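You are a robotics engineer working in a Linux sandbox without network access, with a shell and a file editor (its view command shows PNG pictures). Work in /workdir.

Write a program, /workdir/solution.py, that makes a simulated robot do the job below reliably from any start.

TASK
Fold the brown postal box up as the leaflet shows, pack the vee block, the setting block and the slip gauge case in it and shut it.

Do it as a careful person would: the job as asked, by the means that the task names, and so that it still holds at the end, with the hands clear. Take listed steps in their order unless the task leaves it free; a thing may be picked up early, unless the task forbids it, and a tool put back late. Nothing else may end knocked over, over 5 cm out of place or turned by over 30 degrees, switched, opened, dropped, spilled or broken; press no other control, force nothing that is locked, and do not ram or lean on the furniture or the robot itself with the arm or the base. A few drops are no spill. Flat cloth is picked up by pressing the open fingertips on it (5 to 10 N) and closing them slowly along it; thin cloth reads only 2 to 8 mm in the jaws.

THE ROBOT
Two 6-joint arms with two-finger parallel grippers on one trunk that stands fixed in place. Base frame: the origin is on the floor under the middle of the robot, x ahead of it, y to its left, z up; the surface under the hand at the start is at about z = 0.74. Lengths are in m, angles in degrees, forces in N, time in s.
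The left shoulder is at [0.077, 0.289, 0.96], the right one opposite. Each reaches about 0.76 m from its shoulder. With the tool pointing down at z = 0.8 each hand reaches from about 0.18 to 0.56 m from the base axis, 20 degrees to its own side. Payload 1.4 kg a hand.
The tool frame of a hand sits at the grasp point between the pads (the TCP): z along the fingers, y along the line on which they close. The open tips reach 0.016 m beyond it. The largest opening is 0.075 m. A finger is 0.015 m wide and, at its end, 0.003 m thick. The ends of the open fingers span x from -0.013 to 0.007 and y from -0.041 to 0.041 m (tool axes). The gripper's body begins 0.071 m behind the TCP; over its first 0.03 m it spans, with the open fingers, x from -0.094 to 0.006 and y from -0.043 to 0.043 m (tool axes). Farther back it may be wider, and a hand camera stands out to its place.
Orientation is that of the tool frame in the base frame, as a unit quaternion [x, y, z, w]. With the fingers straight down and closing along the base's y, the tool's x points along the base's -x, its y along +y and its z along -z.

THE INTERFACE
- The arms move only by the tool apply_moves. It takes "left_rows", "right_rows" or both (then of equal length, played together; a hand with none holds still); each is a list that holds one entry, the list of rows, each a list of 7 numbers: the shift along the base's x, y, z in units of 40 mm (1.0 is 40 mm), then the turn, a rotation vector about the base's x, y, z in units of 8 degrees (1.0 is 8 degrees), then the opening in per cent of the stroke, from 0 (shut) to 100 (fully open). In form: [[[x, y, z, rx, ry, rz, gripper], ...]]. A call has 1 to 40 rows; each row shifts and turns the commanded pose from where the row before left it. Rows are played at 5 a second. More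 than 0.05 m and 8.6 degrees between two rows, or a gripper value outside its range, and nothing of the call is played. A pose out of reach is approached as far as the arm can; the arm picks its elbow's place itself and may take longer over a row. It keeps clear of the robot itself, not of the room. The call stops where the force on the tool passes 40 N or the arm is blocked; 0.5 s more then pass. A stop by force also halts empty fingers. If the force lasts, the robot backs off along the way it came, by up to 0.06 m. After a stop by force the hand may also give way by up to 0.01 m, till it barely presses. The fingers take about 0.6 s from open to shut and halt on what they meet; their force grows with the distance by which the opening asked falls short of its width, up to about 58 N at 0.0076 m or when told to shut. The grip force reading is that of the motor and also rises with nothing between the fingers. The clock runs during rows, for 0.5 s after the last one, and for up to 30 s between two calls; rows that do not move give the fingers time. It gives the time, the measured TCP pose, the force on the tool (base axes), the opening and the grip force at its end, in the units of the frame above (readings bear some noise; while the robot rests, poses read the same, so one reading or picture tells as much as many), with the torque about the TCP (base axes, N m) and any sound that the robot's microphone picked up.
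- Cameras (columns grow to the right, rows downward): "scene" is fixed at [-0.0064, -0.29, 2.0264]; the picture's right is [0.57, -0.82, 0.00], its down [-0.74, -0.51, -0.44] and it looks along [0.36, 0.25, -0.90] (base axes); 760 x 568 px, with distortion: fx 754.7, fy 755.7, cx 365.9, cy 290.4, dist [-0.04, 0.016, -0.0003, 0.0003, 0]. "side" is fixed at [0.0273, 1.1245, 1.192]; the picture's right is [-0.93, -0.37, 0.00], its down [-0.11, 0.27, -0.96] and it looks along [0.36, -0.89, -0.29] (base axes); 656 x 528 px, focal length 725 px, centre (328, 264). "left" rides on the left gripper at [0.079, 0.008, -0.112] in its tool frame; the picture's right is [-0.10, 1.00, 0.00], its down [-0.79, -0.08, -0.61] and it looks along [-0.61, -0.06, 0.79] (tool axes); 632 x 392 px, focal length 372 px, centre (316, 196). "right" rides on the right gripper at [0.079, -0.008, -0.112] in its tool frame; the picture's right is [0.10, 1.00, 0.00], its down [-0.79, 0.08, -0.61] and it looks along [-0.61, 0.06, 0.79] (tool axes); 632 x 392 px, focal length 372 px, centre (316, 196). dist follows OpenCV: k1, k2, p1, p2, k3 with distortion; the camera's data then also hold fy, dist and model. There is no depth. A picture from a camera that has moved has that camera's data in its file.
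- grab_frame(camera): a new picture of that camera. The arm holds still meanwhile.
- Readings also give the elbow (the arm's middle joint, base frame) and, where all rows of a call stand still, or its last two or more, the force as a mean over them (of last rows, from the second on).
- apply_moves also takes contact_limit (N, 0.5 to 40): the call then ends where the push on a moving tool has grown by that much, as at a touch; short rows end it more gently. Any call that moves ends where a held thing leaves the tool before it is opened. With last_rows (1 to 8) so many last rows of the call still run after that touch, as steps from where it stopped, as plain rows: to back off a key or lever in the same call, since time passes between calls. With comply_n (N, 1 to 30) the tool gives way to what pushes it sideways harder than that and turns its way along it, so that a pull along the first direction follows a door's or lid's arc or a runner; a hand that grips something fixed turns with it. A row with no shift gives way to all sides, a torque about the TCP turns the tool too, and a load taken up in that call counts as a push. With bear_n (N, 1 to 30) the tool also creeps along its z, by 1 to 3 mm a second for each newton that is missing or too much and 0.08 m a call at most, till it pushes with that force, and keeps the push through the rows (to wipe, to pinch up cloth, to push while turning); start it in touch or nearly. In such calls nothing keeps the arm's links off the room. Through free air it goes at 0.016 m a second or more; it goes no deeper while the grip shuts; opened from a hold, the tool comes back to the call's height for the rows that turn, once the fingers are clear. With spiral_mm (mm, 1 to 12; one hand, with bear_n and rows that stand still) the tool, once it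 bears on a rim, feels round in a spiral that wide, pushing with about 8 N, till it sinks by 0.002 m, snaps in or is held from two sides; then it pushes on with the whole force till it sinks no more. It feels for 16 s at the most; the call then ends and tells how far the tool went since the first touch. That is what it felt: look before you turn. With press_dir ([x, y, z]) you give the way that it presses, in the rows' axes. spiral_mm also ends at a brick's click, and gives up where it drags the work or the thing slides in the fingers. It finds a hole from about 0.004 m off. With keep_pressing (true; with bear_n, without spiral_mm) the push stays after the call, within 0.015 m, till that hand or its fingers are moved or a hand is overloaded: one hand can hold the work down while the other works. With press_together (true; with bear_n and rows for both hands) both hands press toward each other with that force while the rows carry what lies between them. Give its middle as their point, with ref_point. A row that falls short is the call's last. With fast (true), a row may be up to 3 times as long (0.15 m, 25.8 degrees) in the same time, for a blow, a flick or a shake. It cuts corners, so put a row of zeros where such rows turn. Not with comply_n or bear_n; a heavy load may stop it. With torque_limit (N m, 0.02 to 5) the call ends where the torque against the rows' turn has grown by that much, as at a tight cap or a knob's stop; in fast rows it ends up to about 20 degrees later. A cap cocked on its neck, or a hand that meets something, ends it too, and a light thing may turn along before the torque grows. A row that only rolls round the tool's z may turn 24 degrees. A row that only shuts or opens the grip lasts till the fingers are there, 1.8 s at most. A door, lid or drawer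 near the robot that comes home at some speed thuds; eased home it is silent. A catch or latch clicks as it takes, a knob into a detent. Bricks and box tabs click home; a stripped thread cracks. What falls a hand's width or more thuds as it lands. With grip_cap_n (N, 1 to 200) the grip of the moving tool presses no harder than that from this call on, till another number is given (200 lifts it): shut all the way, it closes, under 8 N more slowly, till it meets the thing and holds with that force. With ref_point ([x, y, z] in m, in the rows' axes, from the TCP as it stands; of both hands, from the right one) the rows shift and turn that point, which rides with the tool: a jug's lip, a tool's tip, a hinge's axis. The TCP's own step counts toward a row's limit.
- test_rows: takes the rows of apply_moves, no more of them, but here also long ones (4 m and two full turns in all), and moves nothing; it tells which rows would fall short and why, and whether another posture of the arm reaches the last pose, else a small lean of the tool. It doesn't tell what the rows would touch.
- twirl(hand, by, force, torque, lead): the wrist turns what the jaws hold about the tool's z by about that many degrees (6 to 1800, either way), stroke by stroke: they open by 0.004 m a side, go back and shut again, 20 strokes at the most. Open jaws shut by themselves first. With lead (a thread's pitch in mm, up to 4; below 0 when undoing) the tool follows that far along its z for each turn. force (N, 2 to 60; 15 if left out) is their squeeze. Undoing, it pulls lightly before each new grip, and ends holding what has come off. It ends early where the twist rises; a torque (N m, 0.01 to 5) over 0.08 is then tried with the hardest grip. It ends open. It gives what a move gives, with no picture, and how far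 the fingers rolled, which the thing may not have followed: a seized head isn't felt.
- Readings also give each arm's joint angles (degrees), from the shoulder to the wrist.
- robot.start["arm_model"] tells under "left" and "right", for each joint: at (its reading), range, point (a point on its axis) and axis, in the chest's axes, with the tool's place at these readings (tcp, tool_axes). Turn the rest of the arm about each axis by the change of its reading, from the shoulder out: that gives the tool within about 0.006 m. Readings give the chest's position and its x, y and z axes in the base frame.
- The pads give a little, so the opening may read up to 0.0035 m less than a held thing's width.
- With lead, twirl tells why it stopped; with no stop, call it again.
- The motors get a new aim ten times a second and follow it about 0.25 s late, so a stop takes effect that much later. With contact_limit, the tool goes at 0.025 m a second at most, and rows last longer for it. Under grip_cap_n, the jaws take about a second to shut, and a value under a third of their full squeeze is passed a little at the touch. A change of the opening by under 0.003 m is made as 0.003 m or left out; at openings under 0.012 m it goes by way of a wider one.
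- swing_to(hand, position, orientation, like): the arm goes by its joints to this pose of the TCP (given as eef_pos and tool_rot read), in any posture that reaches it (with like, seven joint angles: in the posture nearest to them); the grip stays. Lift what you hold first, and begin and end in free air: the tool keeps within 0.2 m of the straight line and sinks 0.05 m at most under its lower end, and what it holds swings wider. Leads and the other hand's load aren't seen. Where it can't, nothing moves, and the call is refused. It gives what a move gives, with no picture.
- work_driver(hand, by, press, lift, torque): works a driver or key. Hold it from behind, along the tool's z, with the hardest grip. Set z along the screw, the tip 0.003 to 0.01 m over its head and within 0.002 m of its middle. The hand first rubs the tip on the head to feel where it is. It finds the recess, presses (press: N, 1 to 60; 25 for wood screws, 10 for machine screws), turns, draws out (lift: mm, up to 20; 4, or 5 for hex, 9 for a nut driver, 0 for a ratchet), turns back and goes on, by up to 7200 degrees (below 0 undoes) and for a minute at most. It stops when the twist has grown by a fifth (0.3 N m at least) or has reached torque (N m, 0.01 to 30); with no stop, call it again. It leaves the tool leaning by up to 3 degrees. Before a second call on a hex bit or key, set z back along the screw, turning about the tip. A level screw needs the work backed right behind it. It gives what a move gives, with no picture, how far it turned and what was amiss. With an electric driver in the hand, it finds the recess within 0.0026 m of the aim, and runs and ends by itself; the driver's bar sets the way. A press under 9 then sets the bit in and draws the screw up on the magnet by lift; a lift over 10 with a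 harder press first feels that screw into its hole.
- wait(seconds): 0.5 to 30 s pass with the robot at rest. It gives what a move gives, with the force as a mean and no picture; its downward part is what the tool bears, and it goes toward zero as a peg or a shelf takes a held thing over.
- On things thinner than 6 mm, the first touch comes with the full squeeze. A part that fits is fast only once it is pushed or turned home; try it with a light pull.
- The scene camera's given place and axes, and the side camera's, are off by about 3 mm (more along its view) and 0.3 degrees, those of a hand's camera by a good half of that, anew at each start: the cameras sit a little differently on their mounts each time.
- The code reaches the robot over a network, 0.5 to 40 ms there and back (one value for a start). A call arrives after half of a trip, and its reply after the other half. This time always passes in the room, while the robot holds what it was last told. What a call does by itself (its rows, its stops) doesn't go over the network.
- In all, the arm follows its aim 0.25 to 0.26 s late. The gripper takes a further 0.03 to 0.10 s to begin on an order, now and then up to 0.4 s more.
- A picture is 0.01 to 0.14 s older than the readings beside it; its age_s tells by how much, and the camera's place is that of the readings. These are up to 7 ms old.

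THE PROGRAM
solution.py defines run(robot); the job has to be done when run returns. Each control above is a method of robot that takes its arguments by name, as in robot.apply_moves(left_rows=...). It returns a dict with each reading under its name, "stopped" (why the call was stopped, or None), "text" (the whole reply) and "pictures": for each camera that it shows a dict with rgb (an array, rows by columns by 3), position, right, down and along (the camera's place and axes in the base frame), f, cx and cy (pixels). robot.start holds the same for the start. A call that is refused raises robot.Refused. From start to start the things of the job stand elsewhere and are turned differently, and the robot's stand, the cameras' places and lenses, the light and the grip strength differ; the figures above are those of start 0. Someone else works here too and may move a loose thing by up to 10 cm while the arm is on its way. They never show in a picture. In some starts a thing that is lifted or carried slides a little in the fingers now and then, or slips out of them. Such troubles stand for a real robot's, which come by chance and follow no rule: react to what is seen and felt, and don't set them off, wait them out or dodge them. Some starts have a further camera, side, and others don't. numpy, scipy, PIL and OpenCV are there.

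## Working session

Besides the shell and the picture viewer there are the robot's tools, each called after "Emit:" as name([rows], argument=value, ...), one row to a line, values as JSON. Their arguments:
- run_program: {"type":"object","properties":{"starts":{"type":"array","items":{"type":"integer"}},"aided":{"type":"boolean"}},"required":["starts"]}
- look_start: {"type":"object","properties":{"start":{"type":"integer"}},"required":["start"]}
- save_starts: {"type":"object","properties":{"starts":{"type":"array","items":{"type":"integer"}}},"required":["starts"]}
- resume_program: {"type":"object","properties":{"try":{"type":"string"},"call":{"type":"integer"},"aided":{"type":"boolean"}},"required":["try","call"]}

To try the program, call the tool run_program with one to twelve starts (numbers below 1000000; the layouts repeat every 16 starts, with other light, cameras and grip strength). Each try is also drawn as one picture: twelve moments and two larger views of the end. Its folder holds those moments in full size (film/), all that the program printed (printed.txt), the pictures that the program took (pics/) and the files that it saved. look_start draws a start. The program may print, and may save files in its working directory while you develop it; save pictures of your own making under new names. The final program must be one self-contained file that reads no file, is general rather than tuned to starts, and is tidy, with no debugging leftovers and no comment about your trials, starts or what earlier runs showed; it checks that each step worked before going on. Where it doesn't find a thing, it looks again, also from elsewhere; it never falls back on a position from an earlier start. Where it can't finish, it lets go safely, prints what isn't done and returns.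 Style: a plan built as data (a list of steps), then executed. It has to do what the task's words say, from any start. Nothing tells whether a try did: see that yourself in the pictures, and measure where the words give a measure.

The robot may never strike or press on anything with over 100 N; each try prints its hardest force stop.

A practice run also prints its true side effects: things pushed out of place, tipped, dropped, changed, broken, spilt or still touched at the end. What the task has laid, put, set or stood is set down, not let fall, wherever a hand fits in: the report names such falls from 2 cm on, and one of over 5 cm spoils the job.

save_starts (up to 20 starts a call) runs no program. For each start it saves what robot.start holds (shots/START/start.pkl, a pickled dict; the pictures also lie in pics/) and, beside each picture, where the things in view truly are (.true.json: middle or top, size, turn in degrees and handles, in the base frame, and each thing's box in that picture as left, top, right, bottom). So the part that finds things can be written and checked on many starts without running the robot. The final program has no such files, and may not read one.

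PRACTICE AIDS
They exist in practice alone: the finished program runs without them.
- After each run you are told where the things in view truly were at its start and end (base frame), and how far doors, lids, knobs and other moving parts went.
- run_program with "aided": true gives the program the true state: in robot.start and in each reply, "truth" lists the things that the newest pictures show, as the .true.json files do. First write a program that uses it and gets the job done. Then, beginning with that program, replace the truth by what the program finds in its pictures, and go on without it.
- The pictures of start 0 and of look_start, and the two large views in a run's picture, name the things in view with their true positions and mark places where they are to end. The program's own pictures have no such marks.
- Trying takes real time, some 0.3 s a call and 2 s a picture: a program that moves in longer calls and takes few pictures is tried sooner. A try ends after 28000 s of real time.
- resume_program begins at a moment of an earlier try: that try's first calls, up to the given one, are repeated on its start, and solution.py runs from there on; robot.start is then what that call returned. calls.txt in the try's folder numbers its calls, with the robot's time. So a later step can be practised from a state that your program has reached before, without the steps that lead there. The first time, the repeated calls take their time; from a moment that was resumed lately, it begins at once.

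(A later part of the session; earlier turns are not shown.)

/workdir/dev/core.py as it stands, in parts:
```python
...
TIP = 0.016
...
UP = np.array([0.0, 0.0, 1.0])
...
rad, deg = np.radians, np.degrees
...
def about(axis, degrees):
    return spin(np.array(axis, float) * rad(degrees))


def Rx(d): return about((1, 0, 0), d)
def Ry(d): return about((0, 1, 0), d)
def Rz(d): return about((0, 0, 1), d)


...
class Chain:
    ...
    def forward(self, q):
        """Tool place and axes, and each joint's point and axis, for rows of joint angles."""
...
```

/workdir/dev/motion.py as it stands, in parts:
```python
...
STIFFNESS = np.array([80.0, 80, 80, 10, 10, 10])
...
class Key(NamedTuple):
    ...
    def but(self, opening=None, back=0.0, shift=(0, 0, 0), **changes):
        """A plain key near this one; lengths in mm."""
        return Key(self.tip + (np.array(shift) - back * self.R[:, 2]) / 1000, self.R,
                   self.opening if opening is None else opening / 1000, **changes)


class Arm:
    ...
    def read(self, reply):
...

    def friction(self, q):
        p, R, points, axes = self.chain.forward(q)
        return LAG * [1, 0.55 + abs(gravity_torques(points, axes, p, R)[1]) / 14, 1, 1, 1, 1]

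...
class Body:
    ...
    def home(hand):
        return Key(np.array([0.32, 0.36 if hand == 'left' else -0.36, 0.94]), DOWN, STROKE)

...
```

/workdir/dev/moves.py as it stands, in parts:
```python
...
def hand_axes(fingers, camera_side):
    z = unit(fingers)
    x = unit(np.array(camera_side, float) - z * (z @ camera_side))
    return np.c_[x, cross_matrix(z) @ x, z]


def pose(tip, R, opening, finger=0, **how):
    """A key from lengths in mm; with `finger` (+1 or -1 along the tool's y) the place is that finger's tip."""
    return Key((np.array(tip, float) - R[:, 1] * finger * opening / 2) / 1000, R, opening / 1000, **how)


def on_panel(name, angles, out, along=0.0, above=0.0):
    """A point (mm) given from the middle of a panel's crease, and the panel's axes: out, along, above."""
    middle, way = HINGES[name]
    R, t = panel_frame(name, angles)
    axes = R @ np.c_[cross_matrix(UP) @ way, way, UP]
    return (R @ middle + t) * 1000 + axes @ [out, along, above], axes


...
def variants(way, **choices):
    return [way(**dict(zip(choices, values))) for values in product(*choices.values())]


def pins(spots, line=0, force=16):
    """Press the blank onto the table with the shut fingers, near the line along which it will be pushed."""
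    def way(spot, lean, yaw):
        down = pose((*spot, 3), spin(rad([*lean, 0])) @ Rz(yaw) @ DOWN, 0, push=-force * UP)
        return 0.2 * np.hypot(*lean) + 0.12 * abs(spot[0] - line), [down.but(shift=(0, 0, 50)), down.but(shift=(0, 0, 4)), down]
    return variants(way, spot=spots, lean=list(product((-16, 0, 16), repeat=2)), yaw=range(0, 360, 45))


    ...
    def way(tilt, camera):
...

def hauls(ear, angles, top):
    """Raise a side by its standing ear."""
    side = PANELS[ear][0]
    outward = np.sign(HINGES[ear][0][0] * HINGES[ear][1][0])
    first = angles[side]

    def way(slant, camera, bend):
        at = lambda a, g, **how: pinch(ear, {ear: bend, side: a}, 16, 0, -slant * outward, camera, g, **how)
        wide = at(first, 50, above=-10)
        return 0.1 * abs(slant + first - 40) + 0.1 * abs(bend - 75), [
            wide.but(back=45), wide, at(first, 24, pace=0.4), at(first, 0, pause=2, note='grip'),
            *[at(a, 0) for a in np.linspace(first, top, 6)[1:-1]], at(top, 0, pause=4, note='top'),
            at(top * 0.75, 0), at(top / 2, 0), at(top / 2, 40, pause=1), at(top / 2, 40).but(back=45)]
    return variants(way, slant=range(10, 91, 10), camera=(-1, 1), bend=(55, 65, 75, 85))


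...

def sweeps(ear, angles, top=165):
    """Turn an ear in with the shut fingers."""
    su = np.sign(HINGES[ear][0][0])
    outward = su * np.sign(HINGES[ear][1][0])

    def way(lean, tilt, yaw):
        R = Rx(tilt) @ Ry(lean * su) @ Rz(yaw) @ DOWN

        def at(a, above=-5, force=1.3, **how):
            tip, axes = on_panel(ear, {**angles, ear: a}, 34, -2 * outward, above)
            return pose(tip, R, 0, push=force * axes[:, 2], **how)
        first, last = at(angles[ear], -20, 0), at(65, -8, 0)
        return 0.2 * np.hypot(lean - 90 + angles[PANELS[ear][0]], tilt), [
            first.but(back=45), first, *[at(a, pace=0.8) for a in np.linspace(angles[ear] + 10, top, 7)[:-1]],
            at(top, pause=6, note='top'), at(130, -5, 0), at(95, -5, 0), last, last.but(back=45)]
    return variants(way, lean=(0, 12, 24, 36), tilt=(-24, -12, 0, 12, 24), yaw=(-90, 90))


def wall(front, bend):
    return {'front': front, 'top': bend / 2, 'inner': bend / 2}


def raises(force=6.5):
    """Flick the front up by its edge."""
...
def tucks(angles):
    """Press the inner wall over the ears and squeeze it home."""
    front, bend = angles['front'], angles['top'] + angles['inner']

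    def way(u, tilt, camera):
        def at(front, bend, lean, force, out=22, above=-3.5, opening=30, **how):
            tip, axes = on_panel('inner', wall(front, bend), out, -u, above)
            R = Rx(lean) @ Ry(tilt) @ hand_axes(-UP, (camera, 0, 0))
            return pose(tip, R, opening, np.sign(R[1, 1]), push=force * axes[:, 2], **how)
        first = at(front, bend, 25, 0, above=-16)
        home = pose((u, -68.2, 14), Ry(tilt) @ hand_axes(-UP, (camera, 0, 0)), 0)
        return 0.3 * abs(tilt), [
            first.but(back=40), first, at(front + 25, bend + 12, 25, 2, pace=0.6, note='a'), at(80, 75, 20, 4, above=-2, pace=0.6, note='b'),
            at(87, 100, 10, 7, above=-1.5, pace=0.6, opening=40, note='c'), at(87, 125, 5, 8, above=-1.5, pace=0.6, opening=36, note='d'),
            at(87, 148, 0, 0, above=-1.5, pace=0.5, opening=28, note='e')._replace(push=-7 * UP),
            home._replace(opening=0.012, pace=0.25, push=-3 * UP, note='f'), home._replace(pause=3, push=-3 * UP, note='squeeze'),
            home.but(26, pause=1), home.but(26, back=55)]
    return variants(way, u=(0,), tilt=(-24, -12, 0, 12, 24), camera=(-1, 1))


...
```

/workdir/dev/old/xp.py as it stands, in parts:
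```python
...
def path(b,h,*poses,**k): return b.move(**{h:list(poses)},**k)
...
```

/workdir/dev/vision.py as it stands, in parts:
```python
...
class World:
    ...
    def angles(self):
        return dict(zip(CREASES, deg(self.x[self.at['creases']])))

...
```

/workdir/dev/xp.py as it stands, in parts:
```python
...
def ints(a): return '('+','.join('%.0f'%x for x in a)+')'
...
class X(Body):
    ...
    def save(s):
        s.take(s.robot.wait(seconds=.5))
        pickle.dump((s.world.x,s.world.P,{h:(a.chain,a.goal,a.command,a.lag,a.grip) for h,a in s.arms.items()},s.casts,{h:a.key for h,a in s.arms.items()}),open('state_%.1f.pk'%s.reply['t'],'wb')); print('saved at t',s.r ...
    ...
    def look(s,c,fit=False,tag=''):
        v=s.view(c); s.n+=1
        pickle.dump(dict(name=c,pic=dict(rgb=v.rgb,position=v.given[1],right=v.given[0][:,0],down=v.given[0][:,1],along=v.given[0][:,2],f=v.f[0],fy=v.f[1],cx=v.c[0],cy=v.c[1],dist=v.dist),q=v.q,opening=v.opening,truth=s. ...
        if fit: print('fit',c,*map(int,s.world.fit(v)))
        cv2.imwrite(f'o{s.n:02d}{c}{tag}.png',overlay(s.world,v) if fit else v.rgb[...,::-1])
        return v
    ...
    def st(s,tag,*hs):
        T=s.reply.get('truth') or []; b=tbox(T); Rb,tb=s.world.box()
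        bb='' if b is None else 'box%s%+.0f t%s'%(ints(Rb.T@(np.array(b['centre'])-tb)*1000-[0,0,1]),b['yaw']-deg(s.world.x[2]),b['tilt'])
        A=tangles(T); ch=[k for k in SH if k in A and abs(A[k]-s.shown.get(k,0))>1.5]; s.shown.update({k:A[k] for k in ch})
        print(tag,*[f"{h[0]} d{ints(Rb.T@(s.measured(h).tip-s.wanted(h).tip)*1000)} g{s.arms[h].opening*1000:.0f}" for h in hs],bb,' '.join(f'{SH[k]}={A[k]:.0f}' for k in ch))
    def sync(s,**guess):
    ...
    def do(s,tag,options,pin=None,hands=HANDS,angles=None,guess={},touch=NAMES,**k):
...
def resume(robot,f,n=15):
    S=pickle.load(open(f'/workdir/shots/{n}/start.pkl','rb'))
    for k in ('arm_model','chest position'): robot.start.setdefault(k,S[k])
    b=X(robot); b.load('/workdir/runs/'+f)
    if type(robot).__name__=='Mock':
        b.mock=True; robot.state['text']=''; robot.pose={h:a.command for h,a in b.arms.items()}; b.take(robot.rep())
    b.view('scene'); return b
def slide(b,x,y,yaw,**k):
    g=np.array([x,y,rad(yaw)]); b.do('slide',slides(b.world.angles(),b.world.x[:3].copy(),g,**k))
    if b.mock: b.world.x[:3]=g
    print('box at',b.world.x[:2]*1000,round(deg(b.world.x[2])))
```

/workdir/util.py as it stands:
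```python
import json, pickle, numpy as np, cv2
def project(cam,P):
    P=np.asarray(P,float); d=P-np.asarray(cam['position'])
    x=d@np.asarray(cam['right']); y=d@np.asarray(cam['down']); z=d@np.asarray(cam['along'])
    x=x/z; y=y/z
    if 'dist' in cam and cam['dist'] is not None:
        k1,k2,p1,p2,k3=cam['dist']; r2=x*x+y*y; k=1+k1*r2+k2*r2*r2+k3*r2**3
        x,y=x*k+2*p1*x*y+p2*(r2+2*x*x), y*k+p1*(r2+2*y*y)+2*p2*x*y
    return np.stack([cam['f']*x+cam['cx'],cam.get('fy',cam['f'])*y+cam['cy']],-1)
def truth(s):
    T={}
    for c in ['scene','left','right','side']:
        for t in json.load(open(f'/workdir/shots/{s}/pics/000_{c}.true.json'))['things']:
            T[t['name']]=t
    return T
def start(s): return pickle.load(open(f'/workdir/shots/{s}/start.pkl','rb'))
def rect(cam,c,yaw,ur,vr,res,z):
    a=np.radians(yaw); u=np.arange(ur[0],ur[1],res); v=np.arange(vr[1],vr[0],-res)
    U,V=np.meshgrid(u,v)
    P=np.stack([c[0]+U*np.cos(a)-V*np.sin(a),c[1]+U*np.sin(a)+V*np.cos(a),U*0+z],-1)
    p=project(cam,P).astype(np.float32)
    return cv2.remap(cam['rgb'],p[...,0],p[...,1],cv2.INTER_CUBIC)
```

Emit:
resume_program(try="031_start15", call=75, aided=true)

```text
start 15: the program ran to its end; ended at 290 s after 41 calls; force stops 0; side effects: none; picture: runs/032_start15/film.png
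truly, at the start (base frame, m): brown postal box middle [0.428, 0.008, 0.741], turned -45.0 degrees; vee block middle [0.608, -0.138, 0.752], turned -61.0 degrees; brown postal box inside top [0.429, 0.009, 0.743], turned -45.0 degrees; setting block middle [0.703, -0.279, 0.75], turned 60.0 degrees; slip gauge case middle [0.664, -0.053, 0.751], turned 60.0 degrees; brown postal box left side middle [0.357, 0.08, 0.741], turned to 0.0 degrees (shut 90.0, open 0.0); brown postal box left front ear middle [0.292, 0.015, 0.741], turned to 0.0 degrees (shut 90.0, open 0.0); brown postal box inner wall middle [0.332, -0.087, 0.741], turned to -0.0 degrees (shut 90.0, open 0.0); brown postal box right front ear middle [0.434, -0.128, 0.741], turned to 0.0 degrees (shut 90.0, open 0.0); brown postal box left back ear middle [0.422, 0.143, 0.741], turned to 0.0 degrees (shut 90.0, open 0.0); brown postal box wall top middle [0.348, -0.071, 0.741], turned to -0.0 degrees (shut 90.0, open 0.0); brown postal box front wall middle [0.364, -0.056, 0.741], turned to -0.0 degrees (shut 90.0, open 0.0); brown postal box back wall middle [0.493, 0.072, 0.741], turned to -0.0 degrees (shut 90.0, open 0.0); brown postal box right side middle [0.499, -0.063, 0.741], turned to 0.0 degrees (shut 90.0, open 0.0); brown postal box left lid wing middle [0.491, 0.199, 0.741], turned to 0.0 degrees (shut 90.0, open 0.0); brown postal box lid middle [0.554, 0.132, 0.741], turned to -0.0 degrees (shut 90.0, open 0.0)
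truly, at the end (base frame, m): brown postal box middle [0.394, 0.004, 0.742], turned -49.0 degrees; vee block middle [0.608, -0.138, 0.752], turned -61.0 degrees; brown postal box inside top [0.396, 0.005, 0.743], turned -49.0 degrees; setting block middle [0.703, -0.279, 0.75], turned 60.0 degrees; slip gauge case middle [0.664, -0.053, 0.751], turned 60.0 degrees; brown postal box back wall middle [0.463, 0.063, 0.742], turned to -0.0 degrees (shut 90.0, open 0.0); brown postal box left back ear middle [0.405, 0.129, 0.759], turned to 1.2 degrees (shut 90.0, open 0.0); brown postal box lid middle [0.528, 0.119, 0.742], turned to 0.1 degrees (shut 90.0, open 0.0); brown postal box right back ear middle [0.521, -0.005, 0.759], turned to 1.4 degrees (shut 90.0, open 0.0); brown postal box left side middle [0.337, 0.071, 0.759], turned to 68.3 degrees (shut 90.0, open 0.0); brown postal box left lid wing middle [0.471, 0.189, 0.742], turned to 0.1 degrees (shut 90.0, open 0.0); brown postal box right side middle [0.453, -0.065, 0.759], turned to 63.7 degrees (shut 90.0, open 0.0); brown postal box right lid wing middle [0.589, 0.051, 0.742], turned to 0.2 degrees (shut 90.0, open 0.0); brown postal box left front ear middle [0.3, 0.011, 0.768], turned to 93.2 degrees (shut 90.0, open 0.0); brown postal box lid flap middle [0.59, 0.171, 0.742], turned to 0.0 degrees (shut 90.0, open 0.0); brown postal box right front ear middle [0.388, -0.092, 0.769], turned to 93.5 degrees (shut 90.0, open 0.0)
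truly, parts that move: brown postal box left side turns from 90 (shut) to 0 (open) degrees: 0 at the start, 0 to 137.1 on the way, 68.3 at the end; brown postal box left front ear turns from 90 (shut) to 0 (open) degrees: 0 at the start, -1.5 to 172 on the way, 93.2 at the end; brown postal box inner wall turns from 90 (shut) to 0 (open) degrees: -0 at the start, -3.7 to -0 on the way, -1.5 at the end; brown postal box right front ear turns from 90 (shut) to 0 (open) degrees: 0 at the start, -2.1 to 172 on the way, 93.5 at the end; brown postal box left back ear turns from 90 (shut) to 0 (open) degrees: 0 at the start, -2 to 1.5 on the way, 1.2 at the end; brown postal box wall top turns from 90 (shut) to 0 (open) degrees: -0 at the start, -4.1 to -0 on the way, -1.5 at the end; brown postal box front wall turns from 90 (shut) to 0 (open) degrees: -0 at the start, -5.9 to 1 on the way, 0 at the end; brown postal box back wall turns from 90 (shut) to 0 (open) degrees: -0 at the start, -2.5 to 0.1 on the way, -0 at the end
best roll right merit 113 box 18
 grip r d(6,-2,2) g2 box(14,-3,1)-2 t0 s-=73 s+=45 fe-=2 fe+=61
 top r d(2,-2,6) g4 box(11,-1,2)-1 t1 s-=137 fe-=-2 be-=-2
 done box(0,1,1)+0 t0 s-=75 fe-=15
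best roll right merit 113 box 19
 grip r d(-2,-3,-2) g2 box(-1,-1,1)+1 t0 s+=59 fe+=1
 top r d(-4,7,5) g4 box(-1,10,1)-1 t0 s+=137 fe+=-2 be+=-2
 done box(11,5,1)-2 t0 s+=75 fe+=18
saved at t 199.2
best sweep left merit 115 box 33
best  pin right merit 116 other arm 25
 pinned r d(7,-33,-31) g0 box(-35,-44,37)+14 t25 fr=-5 tp=-4 in=-4
 top l d(-16,-2,-5) g0 box(30,-6,34)-10 t23 be-=2 bk=-2
 done box(45,5,1)-17 t0 fr=-1 tp=-2 in=-2 bk=0
best sweep right merit 115 chest 19
best  pin left merit 113 joints 13
 pinned l d(-5,-6,2) g0 box(0,0,1)+0 t0 
 top r d(-8,-1,-4) g0 box(0,0,1)+0 t0 s-=68 fe-=172
 done box(0,0,1)+0 t0 fe-=93
best sweep right merit 111 joints 24
best  pin left merit 111 fingers 15
 pinned l d(-6,-2,3) g0 box(0,0,1)+0 t0 
 top r d(12,-3,-6) g0 box(-1,-2,1)+0 t0 s+=84 be+=1
 done box(-1,-2,1)+0 t0 s+=75
best sweep right merit 115 joints 28
best  pin left merit 113 other arm 16
 pinned l d(-8,-4,3) g0 box(0,0,1)+0 t0 
 top r d(7,-2,-3) g0 box(0,0,0)+0 t0 s+=64 fe+=172
 done box(0,0,1)+0 t0 fe+=94
saved at t 289.9
```

```bash
cd /workdir && grep -n wait runs/032_start15/calls.txt | tail -2; python3 - <<'E'
s=open('dev/motion.py').read()
s=s.replace('''    def friction(self, q):''','''    def push(self):
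        """The force of the fingertips, from how far the joints have given way."""
        p, R, points, axes = self.chain.forward(self.q)
        give = np.cross(axes, p + TIP * R[:, 2] - points) / STIFFNESS[:, None]
        return np.linalg.lstsq(give, self.goal - self.q, rcond=None)[0]

    def friction(self, q):''')
open('dev/motion.py','w').write(s)
s=open('dev/xp.py').read()
s=s.replace("""*1000)} g{s.arms""","""*1000)} F{ints(Rb.T@s.arms[h].push())} g{s.arms""")
open('dev/xp.py','w').write(s)
s=open('dev/moves.py').read()
s=s.replace("def sweeps(ear, angles, top=165):","def sweeps(ear, angles, top=160):").replace("def at(a, above=-5, force=1.3, **how):","def at(a, above=-5, force=3.5, **how):")
s=s.replace("*[at(a, pace=0.8) for a in np.linspace(angles[ear] + 10, top, 7)[:-1]],\n            at(top, pause=6, note='top')","*[at(a, pace=0.8, note='%.0f' % a) for a in np.linspace(angles[ear] + 10, top, 7)[:-1]],\n            at(top, force=2, pause=6, note='top')")
open('dev/moves.py','w').write(s)
E
cat > solution.py <<'E'
import sys; sys.path.insert(0,'/workdir/dev')
from xp import *
def run(robot):
    b=resume(robot,'032_start15/state_289.9.pk'); A=b.world.angles
    for n in ('back ear-','back ear+'): b.do('sweep',sweeps(n,A()),pins(list(product((-40,0,40),(-40,0,40)))),guess={n:90})
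    slide(b,.41,.05,-30); b.save()
    b.do('raise',raises(),pins(list(product((-25,0,25),(0,20,40,90,130)))),guess=wall(45,0)); b.look('scene'); b.save()
E
python3 dev/mock.py 15
```

```text
86:86 199.2 s wait
116:116 289.9 s wait
best sweep left merit 116 joints 29
best  pin right merit 116 other arm 20
best sweep right merit 110 joints 24
best  pin left merit 109 box 13
best slide left merit 116 joints 18
best raise right merit 114 box 33
best  pin left merit 116 joints 22
mock ok 86.99999999999999 45
```

Emit:
resume_program(try="032_start15", call=116, aided=true)

```text
start 15: the program ran to its end; ended at 390 s after 48 calls; force stops 0; side effects: none; picture: runs/033_start15/film.png
truly, at the start (base frame, m): brown postal box middle [0.428, 0.008, 0.741], turned -45.0 degrees; vee block middle [0.608, -0.138, 0.752], turned -61.0 degrees; brown postal box inside top [0.429, 0.009, 0.743], turned -45.0 degrees; setting block middle [0.703, -0.279, 0.75], turned 60.0 degrees; slip gauge case middle [0.664, -0.053, 0.751], turned 60.0 degrees; brown postal box left side middle [0.357, 0.08, 0.741], turned to 0.0 degrees (shut 90.0, open 0.0); brown postal box left front ear middle [0.292, 0.015, 0.741], turned to 0.0 degrees (shut 90.0, open 0.0); brown postal box inner wall middle [0.332, -0.087, 0.741], turned to -0.0 degrees (shut 90.0, open 0.0); brown postal box right front ear middle [0.434, -0.128, 0.741], turned to 0.0 degrees (shut 90.0, open 0.0); brown postal box left back ear middle [0.422, 0.143, 0.741], turned to 0.0 degrees (shut 90.0, open 0.0); brown postal box wall top middle [0.348, -0.071, 0.741], turned to -0.0 degrees (shut 90.0, open 0.0); brown postal box front wall middle [0.364, -0.056, 0.741], turned to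 -0.0 degrees (shut 90.0, open 0.0); brown postal box back wall middle [0.493, 0.072, 0.741], turned to -0.0 degrees (shut 90.0, open 0.0); brown postal box right side middle [0.499, -0.063, 0.741], turned to 0.0 degrees (shut 90.0, open 0.0); brown postal box left lid wing middle [0.491, 0.199, 0.741], turned to 0.0 degrees (shut 90.0, open 0.0); brown postal box lid middle [0.554, 0.132, 0.741], turned to -0.0 degrees (shut 90.0, open 0.0)
truly, at the end (base frame, m): brown postal box middle [0.405, 0.05, 0.742], turned -31.0 degrees; vee block middle [0.608, -0.138, 0.752], turned -61.0 degrees; brown postal box inside top [0.406, 0.051, 0.743], turned -31.0 degrees; setting block middle [0.703, -0.279, 0.75], turned 60.0 degrees; slip gauge case middle [0.664, -0.053, 0.751], turned 60.0 degrees; brown postal box lid middle [0.495, 0.201, 0.742], turned to 0.0 degrees (shut 90.0, open 0.0); brown postal box back wall middle [0.452, 0.128, 0.742], turned to -0.0 degrees (shut 90.0, open 0.0); brown postal box left back ear middle [0.381, 0.14, 0.766], turned to 96.4 degrees (shut 90.0, open 0.0); brown postal box left lid wing middle [0.418, 0.25, 0.742], turned to 0.1 degrees (shut 90.0, open 0.0); brown postal box right back ear middle [0.524, 0.084, 0.76], turned to 5.8 degrees (shut 90.0, open 0.0); brown postal box right lid wing middle [0.575, 0.157, 0.742], turned to 0.2 degrees (shut 90.0, open 0.0); brown postal box lid flap middle [0.537, 0.271, 0.742], turned to 0.0 degrees (shut 90.0, open 0.0); brown postal box left side middle [0.33, 0.094, 0.76], turned to 71.7 degrees (shut 90.0, open 0.0); brown postal box right side middle [0.481, 0.005, 0.76], turned to 72.3 degrees (shut 90.0, open 0.0); brown postal box left front ear middle [0.315, 0.025, 0.767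], turned to 93.2 degrees (shut 90.0, open 0.0); brown postal box right front ear middle [0.427, -0.041, 0.767], turned to 93.5 degrees (shut 90.0, open 0.0)
truly, parts that move: brown postal box left side turns from 90 (shut) to 0 (open) degrees: 0 at the start, 0 to 137.1 on the way, 71.7 at the end; brown postal box left front ear turns from 90 (shut) to 0 (open) degrees: 0 at the start, -1.5 to 172 on the way, 93.2 at the end; brown postal box inner wall turns from 90 (shut) to 0 (open) degrees: -0 at the start, -3.7 to 9.7 on the way, 1.4 at the end; brown postal box right front ear turns from 90 (shut) to 0 (open) degrees: 0 at the start, -2.1 to 172 on the way, 93.5 at the end; brown postal box left back ear turns from 90 (shut) to 0 (open) degrees: 0 at the start, -2 to 172 on the way, 96.4 at the end; brown postal box wall top turns from 90 (shut) to 0 (open) degrees: -0 at the start, -4.1 to 11 on the way, 1.4 at the end; brown postal box front wall turns from 90 (shut) to 0 (open) degrees: -0 at the start, -5.9 to 96 on the way, 49.2 at the end; brown postal box back wall turns from 90 (shut) to 0 (open) degrees: -0 at the start, -2.5 to 4 on the way, -0 at the end
best sweep left merit 116 joints 29
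best  pin right merit 116 other arm 20
 pinned r d(-1,-5,-2) F(-1,0,-15) g0 box(0,0,0)+0 t0 s-=68 s+=64 fe-=93 fe+=94
 11 l d(17,1,11) F(0,-0,1) g0 box(0,0,0)+0 t0 s-=75 be-=24
 36 l d(14,-5,10) F(0,-1,0) g0 box(0,0,0)+0 t0 be-=49
 61 l d(10,-12,7) F(-1,-1,0) g0 box(0,0,0)+0 t0 be-=82
 86 l d(-1,-17,2) F(-0,-1,-0) g0 box(0,0,0)+0 t0 be-=125
 110 l d(-14,-21,-5) F(-0,-1,-0) g0 box(0,0,0)+0 t0 s-=68 be-=164
 135 l d(-17,-16,-7) F(-1,-1,-1) g0 box(0,0,0)+0 t0 s-=56 be-=172
 top l d(-9,-6,-3) F(-1,-0,-1) g0 box(0,0,0)+0 t0 s-=51
 done box(0,0,1)+0 t0 s-=59 be-=97
best sweep right merit 110 joints 24
best  pin left merit 112 box 15
 pinned l d(-10,-3,3) F(2,1,-20) g0 box(0,0,0)+0 t0 
 11 r d(-14,-5,-0) F(-1,-0,1) g0 box(0,0,0)+0 t0 s+=90 be+=12
 36 r d(-3,-5,-3) F(-2,-2,2) g0 box(0,0,0)+0 t0 s+=93 be+=18
 61 r d(9,-0,-4) F(-2,-3,2) g0 box(0,0,0)+0 t0 be+=15
 86 r d(17,-1,-4) F(-3,-3,1) g0 box(0,0,0)+0 t0 be+=6
 110 r d(20,-13,-9) F(-2,-2,0) g0 box(0,0,0)+0 t0 
 135 r d(19,-22,-15) F(-1,0,1) g0 box(0,0,0)+0 t0 s+=89
 top r d(13,-11,-9) F(-0,0,1) g0 box(0,0,0)+0 t0 s+=82
 done box(-0,1,1)+1 t0 s+=75
best slide left merit 114 joints 22
 grip l d(6,-2,1) F(-1,1,2) g2 box(4,2,1)+1 t0 s-=72
 done box(-26,37,1)+17 t0 
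box at [405.  49.] -31
saved at t 358.9
best raise right merit 114 box 36
best  pin left merit 116 joints 22
 pinned l d(-5,-3,4) F(-1,1,-17) g0 box(0,0,1)+0 t0 
 unload r d(3,7,1) F(0,5,2) g51 box(0,0,2)+0 t1 
 18 r d(3,0,1) F(-0,5,0) g51 box(0,1,14)+0 t8 fr=2 bk=4 lid=4
 55 r d(2,2,2) F(-0,4,-0) g50 box(0,0,3)+0 t2 fr=49 tp=11 in=10 bk=2 lid=0
 92 r d(2,10,5) F(-0,3,-1) g50 box(0,0,1)+0 t0 fe-=112 fe+=113 fr=96 in=8 bk=-0
 done box(-1,1,1)+0 t0 s+=72 fe-=93 fe+=94
saved at t 389.8
```

```bash
cd /workdir && grep -n wait runs/033_start15/calls.txt | tail -2; ls runs/033_start15; python3 -c "
import cv2,glob,numpy as np
im=cv2.imread(sorted(glob.glob('runs/033_start15/o*scene.png'))[-1])[220:480,150:520]
cv2.imwrite('v/a.png',(255*(cv2.resize(im,None,fx=2,fy=2,interpolation=cv2.INTER_CUBIC)/255)**.7).astype('uint8'))"
```

```text
149:149 358.9 s wait
164:164 389.8 s wait
calls.txt
film
film.png
o01scene.png
pics
printed.txt
solution.py
state_358.9.pk
state_389.8.pk
v01.pk
```

View /workdir/v/a.png

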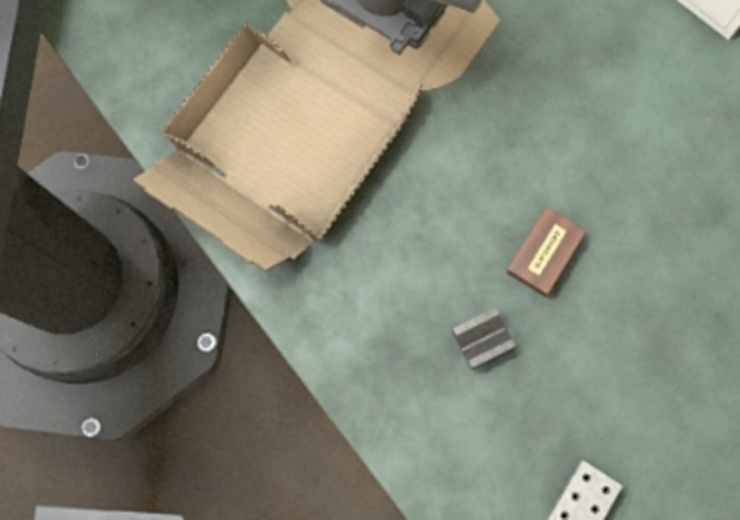

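```bash
cd /workdir && python3 - <<'E'
s=open('dev/moves.py').read()
a=s.index("def sweeps("); b=s.index("def wall(")
s=s[:a]+'''def sweeps(ear, angles, top=160):
    """Turn an ear in with the shut fingers, their broad side trailing."""
    su, sv = np.sign(HINGES[ear][0][:2])
    outward = su * np.sign(HINGES[ear][1][0])

    def way(lean, tilt, trail):
        def at(a, above=-5, force=1.3, **how):
            tip, axes = on_panel(ear, {**angles, ear: a}, 33, 1 * outward, above)
            R = Rx(tilt) @ Ry(lean * su) @ Rz(su * sv * trail * (a / top - 1)) @ hand_axes(-UP, (0, -sv, 0))
            return pose(tip, R, 0, push=force * axes[:, 2], **how)
        first, last = at(angles[ear], -20, 0), at(65, -8, 0)
        return 0.2 * np.hypot(lean - 90 + angles[PANELS[ear][0]], tilt) + 0.02 * trail, [
            first.but(back=45), first, *[at(a, pace=0.8) for a in np.linspace(angles[ear] + 10, top, 7)[:-1]],
            at(top, pause=4, note='top'), at(130, -5, 0), at(95, -5, 0), last, last.but(back=45)]
    return variants(way, lean=(0, 12, 24), tilt=(-24, -12, 0, 12, 24), trail=(0, 45, 90))


'''+s[b:]
a=s.index("        return 0.3 * abs(tilt), [\n            first.but(back=40)"); b=s.index("    return variants(way, u=(0,), tilt")
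s=s[:a]+'''        return 0.3 * abs(tilt), [
            first.but(back=40), first, at(72, 15, 15, 3, pace=0.6), at(94, 25, 12, 7, above=-2, pace=0.6, note='a'),
            at(94, 50, 12, 9, above=-2, pace=0.5, note='b'), at(94, 75, 10, 9, above=-2, pace=0.5, note='c'),
            at(94, 100, 5, 10, above=-1.5, pace=0.5, opening=48, note='d'), at(92, 125, 0, 10, above=-1.5, pace=0.5, opening=42, note='e'),
            at(90, 148, 0, 0, above=-1.5, pace=0.5, opening=30, note='f')._replace(push=-10 * UP),
            home._replace(opening=0.012, pace=0.25, push=-5 * UP, note='g'), home._replace(pause=3, push=-5 * UP, note='squeeze'),
            home.but(26, pause=1), home.but(26, back=55)]
'''+s[b:]
s=s.replace("def at(front, bend, lean, force, out=22,","def at(front, bend, lean, force, out=24,")
s=s.replace("lean=list(product((-16, 0, 16), repeat=2))","lean=list(product((-lean, 0, lean), repeat=2))").replace("def pins(spots, line=0, force=16):","def pins(spots, line=0, force=16, lean=16):")
open('dev/moves.py','w').write(s)
E
cat > solution.py <<'E'
import sys; sys.path.insert(0,'/workdir/dev')
from xp import *
def run(robot):
    b=resume(robot,'033_start15/state_389.8.pk'); A=b.world.angles
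    for n in ('back ear+',): b.do('sweep',sweeps(n,A()),pins(list(product((-40,0,40),(-40,0,40)))),guess={n:90})
    b.save()
    b.do('tuck',tucks(A()),pins(list(product((-40,-20,0,20,40),(15,30,45))),force=22,lean=22),angles=wall(90,180),cap=40,looks=('d','f')); b.look('scene'); b.save()
E
python3 dev/mock.py 15
```

```text
best sweep left merit -20 joints -20
',): b.do('sweep',sweeps(n,A()),pins(list(product((-40,0,40),(-40,0,40)))),guess={n:90})
                             ~~~~^^^^^^^^^^^^^^^^^^^^^^^^^^^^^^^^^^^^^^^^^^^^^^^^^^^^^^^^^^^^^^^^^^^^^^^^^^^^^^^
  File "/workdir/dev/xp.py", line 78, in do
    h,keys=s.pick(options,hands,angles=angles,tag=tag,touch=touch); o=other(h); F=s.world.box()
           ~~~~~~^^^^^^^^^^^^^^^^^^^^^^^^^^^^^^^^^^^^^^^^^^^^^^^^^
  File "/workdir/dev/xp.py", line 56, in pick
    print('best',tag,h,'merit %.0f'%m,k,'%.0f'%r[k]); assert m>0
                                                             ^^^
AssertionError
```

```bash
cd /workdir && sed -i 's/lean=(0, 12, 24), tilt=(-24, -12, 0, 12, 24), trail/lean=(-12, 0, 12, 24), tilt=(-36, -24, -12, 0, 12, 24, 36), trail/' dev/moves.py && python3 dev/mock.py 15
```

```text
best sweep left merit 110 box 32
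best  pin right merit 100 box 10
best tuck right merit 116 joints 21
best  pin left merit 110 box 14
mock ok 56.1 26
```

Emit:
resume_program(try="033_start15", call=164, aided=true)

```text
start 15: the program ran to its end; ended at 455 s after 31 calls; force stops 0; side effects: none; picture: runs/034_start15/film.png
truly, at the start (base frame, m): brown postal box middle [0.428, 0.008, 0.741], turned -45.0 degrees; vee block middle [0.608, -0.138, 0.752], turned -61.0 degrees; brown postal box inside top [0.429, 0.009, 0.743], turned -45.0 degrees; setting block middle [0.703, -0.279, 0.75], turned 60.0 degrees; slip gauge case middle [0.664, -0.053, 0.751], turned 60.0 degrees; brown postal box left side middle [0.357, 0.08, 0.741], turned to 0.0 degrees (shut 90.0, open 0.0); brown postal box left front ear middle [0.292, 0.015, 0.741], turned to 0.0 degrees (shut 90.0, open 0.0); brown postal box inner wall middle [0.332, -0.087, 0.741], turned to -0.0 degrees (shut 90.0, open 0.0); brown postal box right front ear middle [0.434, -0.128, 0.741], turned to 0.0 degrees (shut 90.0, open 0.0); brown postal box left back ear middle [0.422, 0.143, 0.741], turned to 0.0 degrees (shut 90.0, open 0.0); brown postal box wall top middle [0.348, -0.071, 0.741], turned to -0.0 degrees (shut 90.0, open 0.0); brown postal box front wall middle [0.364, -0.056, 0.741], turned to -0.0 degrees (shut 90.0, open 0.0); brown postal box back wall middle [0.493, 0.072, 0.741], turned to -0.0 degrees (shut 90.0, open 0.0); brown postal box right side middle [0.499, -0.063, 0.741], turned to 0.0 degrees (shut 90.0, open 0.0); brown postal box left lid wing middle [0.491, 0.199, 0.741], turned to 0.0 degrees (shut 90.0, open 0.0); brown postal box lid middle [0.554, 0.132, 0.741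], turned to -0.0 degrees (shut 90.0, open 0.0)
truly, at the end (base frame, m): brown postal box middle [0.406, 0.05, 0.742], turned -31.0 degrees; vee block middle [0.608, -0.138, 0.752], turned -61.0 degrees; brown postal box inside top [0.407, 0.051, 0.743], turned -31.0 degrees; setting block middle [0.703, -0.279, 0.75], turned 60.0 degrees; slip gauge case middle [0.664, -0.053, 0.751], turned 60.0 degrees; brown postal box left back ear middle [0.378, 0.143, 0.768], turned to 96.4 degrees (shut 90.0, open 0.0); brown postal box back wall middle [0.453, 0.127, 0.742], turned to 0.0 degrees (shut 90.0, open 0.0); brown postal box left side middle [0.328, 0.096, 0.758], turned to 61.4 degrees (shut 90.0, open 0.0); brown postal box right side middle [0.484, 0.003, 0.758], turned to 61.2 degrees (shut 90.0, open 0.0); brown postal box inner wall middle [0.37, -0.01, 0.758], turned to 3.8 degrees (shut 90.0, open 0.0); brown postal box right back ear middle [0.53, 0.08, 0.758], turned to -1.4 degrees (shut 90.0, open 0.0); brown postal box left front ear middle [0.313, 0.049, 0.764], turned to 148.4 degrees (shut 90.0, open 0.0); brown postal box front wall middle [0.365, -0.019, 0.759], turned to 64.4 degrees (shut 90.0, open 0.0); brown postal box wall top middle [0.362, -0.024, 0.773], turned to 156.0 degrees (shut 90.0, open 0.0); brown postal box right front ear middle [0.45, -0.033, 0.764], turned to 148.3 degrees (shut 90.0, open 0.0); brown postal box lid middle [0.497, 0.201, 0.742], turned to -0.0 degrees (shut 90.0, open 0.0)
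truly, parts that move: brown postal box left side turns from 90 (shut) to 0 (open) degrees: 0 at the start, 0 to 75 on the way, 61.4 at the end; brown postal box left front ear turns from 90 (shut) to 0 (open) degrees: 0 at the start, 0 to 155.4 on the way, 148.4 at the end; brown postal box inner wall turns from 90 (shut) to 0 (open) degrees: -0 at the start, -1.5 to 13.1 on the way, 3.8 at the end; brown postal box right front ear turns from 90 (shut) to 0 (open) degrees: 0 at the start, 0 to 155.3 on the way, 148.3 at the end; brown postal box left back ear turns from 90 (shut) to 0 (open) degrees: 0 at the start, 0 to 172 on the way, 96.4 at the end; brown postal box wall top turns from 90 (shut) to 0 (open) degrees: -0 at the start, -1.5 to 159.4 on the way, 156 at the end; brown postal box front wall turns from 90 (shut) to 0 (open) degrees: -0 at the start, -0.1 to 108.2 on the way, 64.4 at the end; brown postal box back wall turns from 90 (shut) to 0 (open) degrees: -0 at the start, -0.1 to 4 on the way, 0 at the end
best sweep left merit 110 box 32
best  pin right merit 100 box 10
 pinned r d(-6,-7,-0) F(0,0,-18) g0 box(0,0,0)+0 t0 s-=71 s+=72 fe-=93 fe+=94 be-=96 be+=6 fr=49
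 top l d(5,-2,0) F(-0,-0,1) g0 box(1,1,0)+0 t0 s+=59 be+=-1
 done box(1,1,1)+0 t0 
saved at t 417.5
best tuck right merit 116 box 18
best  pin left merit 111 fingers 16
 pinned l d(-5,-2,5) F(-1,-0,-23) g0 box(0,0,0)+0 t0 
 a r d(2,15,-1) F(0,2,0) g30 box(0,0,0)+0 t0 s-=68 fe-=145 fe+=126 fr=104 tp=11 in=9
 b r d(3,14,-2) F(0,2,-4) g30 box(0,0,0)+0 t0 s-=66 fe-=151 fe+=136 fr=107 tp=22 in=12
 c r d(3,14,-5) F(0,-1,-5) g30 box(0,0,0)+0 t0 s-=64 fe-=147 fe+=139 tp=45
 d r d(4,12,-5) F(0,-5,-6) g48 box(0,0,0)+0 t0 s+=63 fe-=155 fe+=155 tp=63
 e r d(3,-25,-17) F(-1,-4,-3) g42 box(0,0,0)+0 t0 s+=65 fe-=136 fe+=136 fr=48 tp=158 in=10
 f r d(1,-17,-11) F(-1,1,-7) g31 box(0,0,0)+0 t0 fe-=128 fe+=128 fr=41 in=13
 g r d(1,-11,7) F(-1,2,-8) g17 box(0,0,0)+0 t0 s-=62 s+=61 fe-=146 fe+=145 fr=62 tp=159 in=2
 squeeze r d(1,-11,7) F(-1,1,-9) g17 box(0,0,0)+0 t0 
 done box(0,0,1)+0 t0 fe-=148 fe+=148 fr=64 tp=156 in=4
saved at t 454.9
```

```bash
cd /workdir
python3 - <<'E'
s=open('dev/moves.py').read()
s=s.replace('''def hauls(''','''def moment(name):
    """The torque at which a crease gives."""
    return 0.0012 * math.dist(*PANELS[name][1])


def flips(name, length, places, top=170, grip=2.7):
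    """Push on the edge of a flat panel, lift it by friction and lay it over."""
    lift = moment(name) / length * 1000
    out, along = on_panel(name, {}, 0)[1].T[:2]

    def way(place, tilt, camera, lean):
        R = about(out, tilt) @ about(np.cross(UP, out), lean) @ hand_axes(-UP, camera * along)
        finger = np.sign(R[:, 1] @ out)

        def edge(s, z, force=0.0, down=0.0, **how):
            return pose(on_panel(name, {}, s, place, z - 1.5)[0], R, 46, finger, push=-force * lift * out - down * UP, **how)

        def arc(a, force, low=0.0, **how):
            return edge(length * math.cos(rad(a)), length * math.sin(rad(a)) - low, force, pace=0.5, note='%d' % a, **how)

        def face(a, force, above=-1.5, **how):
            tip, axes = on_panel(name, {name: a}, length - 11, place, above)
            return pose(tip, R, 30, finger, push=force * lift * axes[:, 2], **how)
        return 0.4 * abs(tilt) + 0.3 * lean + 0.05 * abs(place), [
            edge(length + 7, 45), edge(length + 7, 8, note='settle'), edge(length + 7, -1, 0, 2.5, pace=0.5),
            edge(length, -1, grip, 2.5, pace=0.6, note='feel'), edge(length, 1, grip, pace=0.4),
            arc(14, grip, down=-1), arc(28, grip * 0.85), arc(45, 1.6, 1), arc(65, 1.3, 6), face(90, 1.4, pace=0.6, note='90'),
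            face(120, 1.4, pace=0.6, note='120'), face(145, 1.5, pace=0.6), face(top, 2, pause=3, note='top'),
            face(145, 0), face(120, 0), face(95, 0, -4), edge(22, length - 8), edge(22, length + 35)]
    return variants(way, place=places, tilt=(-20, -10, 0, 10, 20), camera=(-1, 1), lean=(8, 16))


def hauls(''')
s=s.replace("def pins(spots, line=0, force=16, lean=16):","def pins(spots, best=(0, 0), force=16, lean=16):").replace("0.12 * abs(spot[0] - line)","0.08 * math.dist(spot, best)")
open('dev/moves.py','w').write(s)
E
cat > solution.py <<'E'
import sys; sys.path.insert(0,'/workdir/dev')
from xp import *
def run(robot):
    b=resume(robot,'014_start15/state_22.2.pk'); A=b.world.angles
    for n,su in (('side-',-1),('side+',1)):
        b.do('flip',flips(n,38.2,(-20,0,20)),pins(list(product(-su*np.array((0,20,40)),(-45,-20,0,20,45))),force=25,lean=20),guess={n:90})
    b.save()
E
python3 dev/mock.py 15
```

```text
best flip left merit 114 joints 41
best  pin right merit 107 fingers 22
best flip right merit 110 joints 18
best  pin left merit 106 other arm 14
mock ok 61.3 34
```

Emit:
resume_program(try="014_start15", call=17, aided=true)

```text
start 15: the program ran to its end; ended at 95 s after 38 calls; force stops 0; side effects: none; picture: runs/035_start15/film.png
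truly, at the start (base frame, m): brown postal box middle [0.428, 0.008, 0.741], turned -45.0 degrees; vee block middle [0.608, -0.138, 0.752], turned -61.0 degrees; brown postal box inside top [0.429, 0.009, 0.743], turned -45.0 degrees; setting block middle [0.703, -0.279, 0.75], turned 60.0 degrees; slip gauge case middle [0.664, -0.053, 0.751], turned 60.0 degrees; brown postal box left side middle [0.357, 0.08, 0.741], turned to 0.0 degrees (shut 90.0, open 0.0); brown postal box left front ear middle [0.292, 0.015, 0.741], turned to 0.0 degrees (shut 90.0, open 0.0); brown postal box inner wall middle [0.332, -0.087, 0.741], turned to -0.0 degrees (shut 90.0, open 0.0); brown postal box right front ear middle [0.434, -0.128, 0.741], turned to 0.0 degrees (shut 90.0, open 0.0); brown postal box left back ear middle [0.422, 0.143, 0.741], turned to 0.0 degrees (shut 90.0, open 0.0); brown postal box wall top middle [0.348, -0.071, 0.741], turned to -0.0 degrees (shut 90.0, open 0.0); brown postal box front wall middle [0.364, -0.056, 0.741], turned to -0.0 degrees (shut 90.0, open 0.0); brown postal box back wall middle [0.493, 0.072, 0.741], turned to -0.0 degrees (shut 90.0, open 0.0); brown postal box right side middle [0.499, -0.063, 0.741], turned to 0.0 degrees (shut 90.0, open 0.0); brown postal box left lid wing middle [0.491, 0.199, 0.741], turned to 0.0 degrees (shut 90.0, open 0.0); brown postal box lid middle [0.554, 0.132, 0.741], turned to -0.0 degrees (shut 90.0, open 0.0)
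truly, at the end (base frame, m): brown postal box middle [0.43, 0.007, 0.742], turned -45.0 degrees; vee block middle [0.608, -0.138, 0.752], turned -61.0 degrees; brown postal box inside top [0.431, 0.009, 0.743], turned -45.0 degrees; setting block middle [0.703, -0.279, 0.75], turned 60.0 degrees; slip gauge case middle [0.664, -0.053, 0.751], turned 60.0 degrees; brown postal box left side middle [0.359, 0.079, 0.742], turned to 0.0 degrees (shut 90.0, open 0.0); brown postal box front wall middle [0.365, -0.056, 0.742], turned to 0.0 degrees (shut 90.0, open 0.0); brown postal box left front ear middle [0.294, 0.014, 0.742], turned to 0.0 degrees (shut 90.0, open 0.0); brown postal box wall top middle [0.349, -0.072, 0.742], turned to -0.0 degrees (shut 90.0, open 0.0); brown postal box inner wall middle [0.333, -0.088, 0.742], turned to -0.0 degrees (shut 90.0, open 0.0); brown postal box back wall middle [0.494, 0.071, 0.742], turned to -0.0 degrees (shut 90.0, open 0.0); brown postal box left back ear middle [0.423, 0.142, 0.742], turned to 0.0 degrees (shut 90.0, open 0.0); brown postal box right side middle [0.5, -0.064, 0.742], turned to 0.1 degrees (shut 90.0, open 0.0); brown postal box right front ear middle [0.435, -0.128, 0.742], turned to 0.0 degrees (shut 90.0, open 0.0); brown postal box right back ear middle [0.564, -0.001, 0.742], turned to 0.0 degrees (shut 90.0, open 0.0); brown postal box lid middle [0.555, 0.131, 0.742], turned to 0.0 degrees (shut 90.0, open 0.0)
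truly, parts that move: brown postal box left side turns from 90 (shut) to 0 (open) degrees: 0 at the start, 0 to 0 on the way, 0 at the end; brown postal box left front ear turns from 90 (shut) to 0 (open) degrees: 0 at the start, 0 to 0 on the way, 0 at the end; brown postal box inner wall turns from 90 (shut) to 0 (open) degrees: -0 at the start, -0 to -0 on the way, -0 at the end; brown postal box right front ear turns from 90 (shut) to 0 (open) degrees: 0 at the start, 0 to 0 on the way, 0 at the end; brown postal box left back ear turns from 90 (shut) to 0 (open) degrees: 0 at the start, 0 to 0 on the way, 0 at the end; brown postal box wall top turns from 90 (shut) to 0 (open) degrees: -0 at the start, -0 to -0 on the way, -0 at the end; brown postal box front wall turns from 90 (shut) to 0 (open) degrees: -0 at the start, -0 to -0 on the way, 0 at the end; brown postal box back wall turns from 90 (shut) to 0 (open) degrees: -0 at the start, -0 to -0 on the way, -0 at the end
best flip left merit 114 joints 41
best  pin right merit 107 fingers 22
 pinned r d(-5,-11,-10) F(-0,-1,-22) g0 box(-1,-1,0)+0 t0 
 feel l d(94,15,45) F(1,-0,-2) g46 box(1,1,0)+0 t0 
 14 l d(100,13,51) F(-1,0,1) g46 box(1,1,0)+0 t0 
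 28 l d(85,13,39) F(-1,-0,1) g46 box(1,1,0)+0 t0 
 45 l d(61,10,25) F(-1,-0,1) g46 box(1,1,0)+0 t0 
 65 l d(46,7,18) F(-0,-0,1) g46 box(1,1,0)+0 t0 
 90 l d(50,7,18) F(-0,-0,1) g31 box(1,1,0)+0 t0 
 120 l d(35,6,5) F(-0,-0,1) g31 box(1,1,0)+0 t0 
 top l d(8,6,-1) F(0,-1,-7) g31 box(1,1,0)+0 t0 
 done box(1,1,1)+0 t0 
best flip right merit 110 joints 18
best  pin left merit 108 other arm 19
 pinned l d(-17,-1,-5) F(0,1,-27) g0 box(0,0,0)+0 t0 
 feel r d(-12,-4,3) F(-10,0,-4) g47 box(0,0,0)+0 t0 
 14 r d(-4,-3,-3) F(-10,0,2) g47 box(0,0,0)+0 t0 s+=5
 28 r d(1,-3,-9) F(-9,-0,2) g47 box(0,0,0)+0 t0 s+=9
 45 r d(-37,-1,-2) F(-1,-1,1) g46 box(0,0,0)+0 t0 s+=0
 65 r d(-37,-6,-2) F(0,-0,1) g46 box(0,0,0)+0 t0 
 90 r d(-42,-7,-2) F(0,-0,1) g31 box(0,0,0)+0 t0 
 120 r d(-35,-12,-11) F(0,-0,1) g31 box(0,0,0)+0 t0 
 top r d(-16,-14,-5) F(1,1,-8) g31 box(0,0,0)+0 t0 
 done box(1,-0,1)+0 t0 
saved at t 94.6
```

```bash
cd /workdir && python3 - <<'E'
s=open('dev/moves.py').read()
s=s.replace('''def hauls(''','''def lifts(name, length, places, force, step=20, leans=(8,), top=80):
    """Push on the edge of a flat panel, towards its crease, and carry it up by friction."""
    lift = moment(name) / length * 1000
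    out, along = on_panel(name, {}, 0)[1].T[:2]

    def way(place, tilt, camera, lean):
        R = about(out, tilt) @ about(np.cross(UP, out), lean) @ hand_axes(-UP, camera * along)

        def edge(s, z, inward=0.0, down=0.0, **how):
            return pose(on_panel(name, {}, s, place, z - 1.5)[0], R, 46, np.sign(R[:, 1] @ out), push=-inward * out - down * UP, **how)

        def arc(a):
            c, s = math.cos(rad(a)), math.sin(rad(a))
            return edge(length * c, length * s, force * c + lift * s, force * s - lift * c, pace=9)
        return 0.4 * abs(tilt) + 0.3 * lean + 0.05 * abs(place), [
            edge(length + 7, 45), edge(length + 7, 8, note='settle'), edge(length + 7, -1, 0, 3, pace=0.5),
            edge(length - 2, -1, 4, 3, pace=0.5, note='feel'), edge(length - 2, -1, force, 3, note='load'),
            *[arc(a)._replace(tip=arc(a).tip - 0.002 * out) for a in np.arange(step, top + 1, step)], edge(length * 0.3, length + 8, note='off'), edge(length * 0.3, length + 35)]
    return variants(way, place=places, tilt=(-20, -10, 0, 10, 20), camera=(-1, 1), lean=leans)


def hauls(''')
open('dev/moves.py','w').write(s)
E
cat > solution.py <<'E'
import sys; sys.path.insert(0,'/workdir/dev')
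from xp import *
def run(robot):
    b=resume(robot,'014_start15/state_22.2.pk'); A=b.world.angles
    for n,su in (('side-',-1),('side+',1)):
      for f,st in ((9,20),(13,20),(17,26)):
        b.do('lift %d'%f,lifts(n,38.2,(-20,0,20),f,st),pins(list(product(-su*np.array((0,20,40)),(-45,-20,0,20,45))),force=25,lean=20))
        if A()[n]>8: break
    b.save()
E
python3 dev/mock.py 15
```

```text
best lift 9 left merit 114 joints 41
best  pin right merit 109 fingers 22
best lift 13 left merit 114 joints 41
best  pin right merit 109 fingers 22
best lift 17 left merit 114 joints 40
best  pin right merit 109 fingers 22
best lift 9 right merit 110 joints 20
best  pin left merit 110 other arm 17
best lift 13 right merit 110 joints 20
best  pin left merit 110 other arm 17
best lift 17 right merit 110 joints 20
best  pin left merit 110 other arm 18
mock ok 125.69999999999996 64
```

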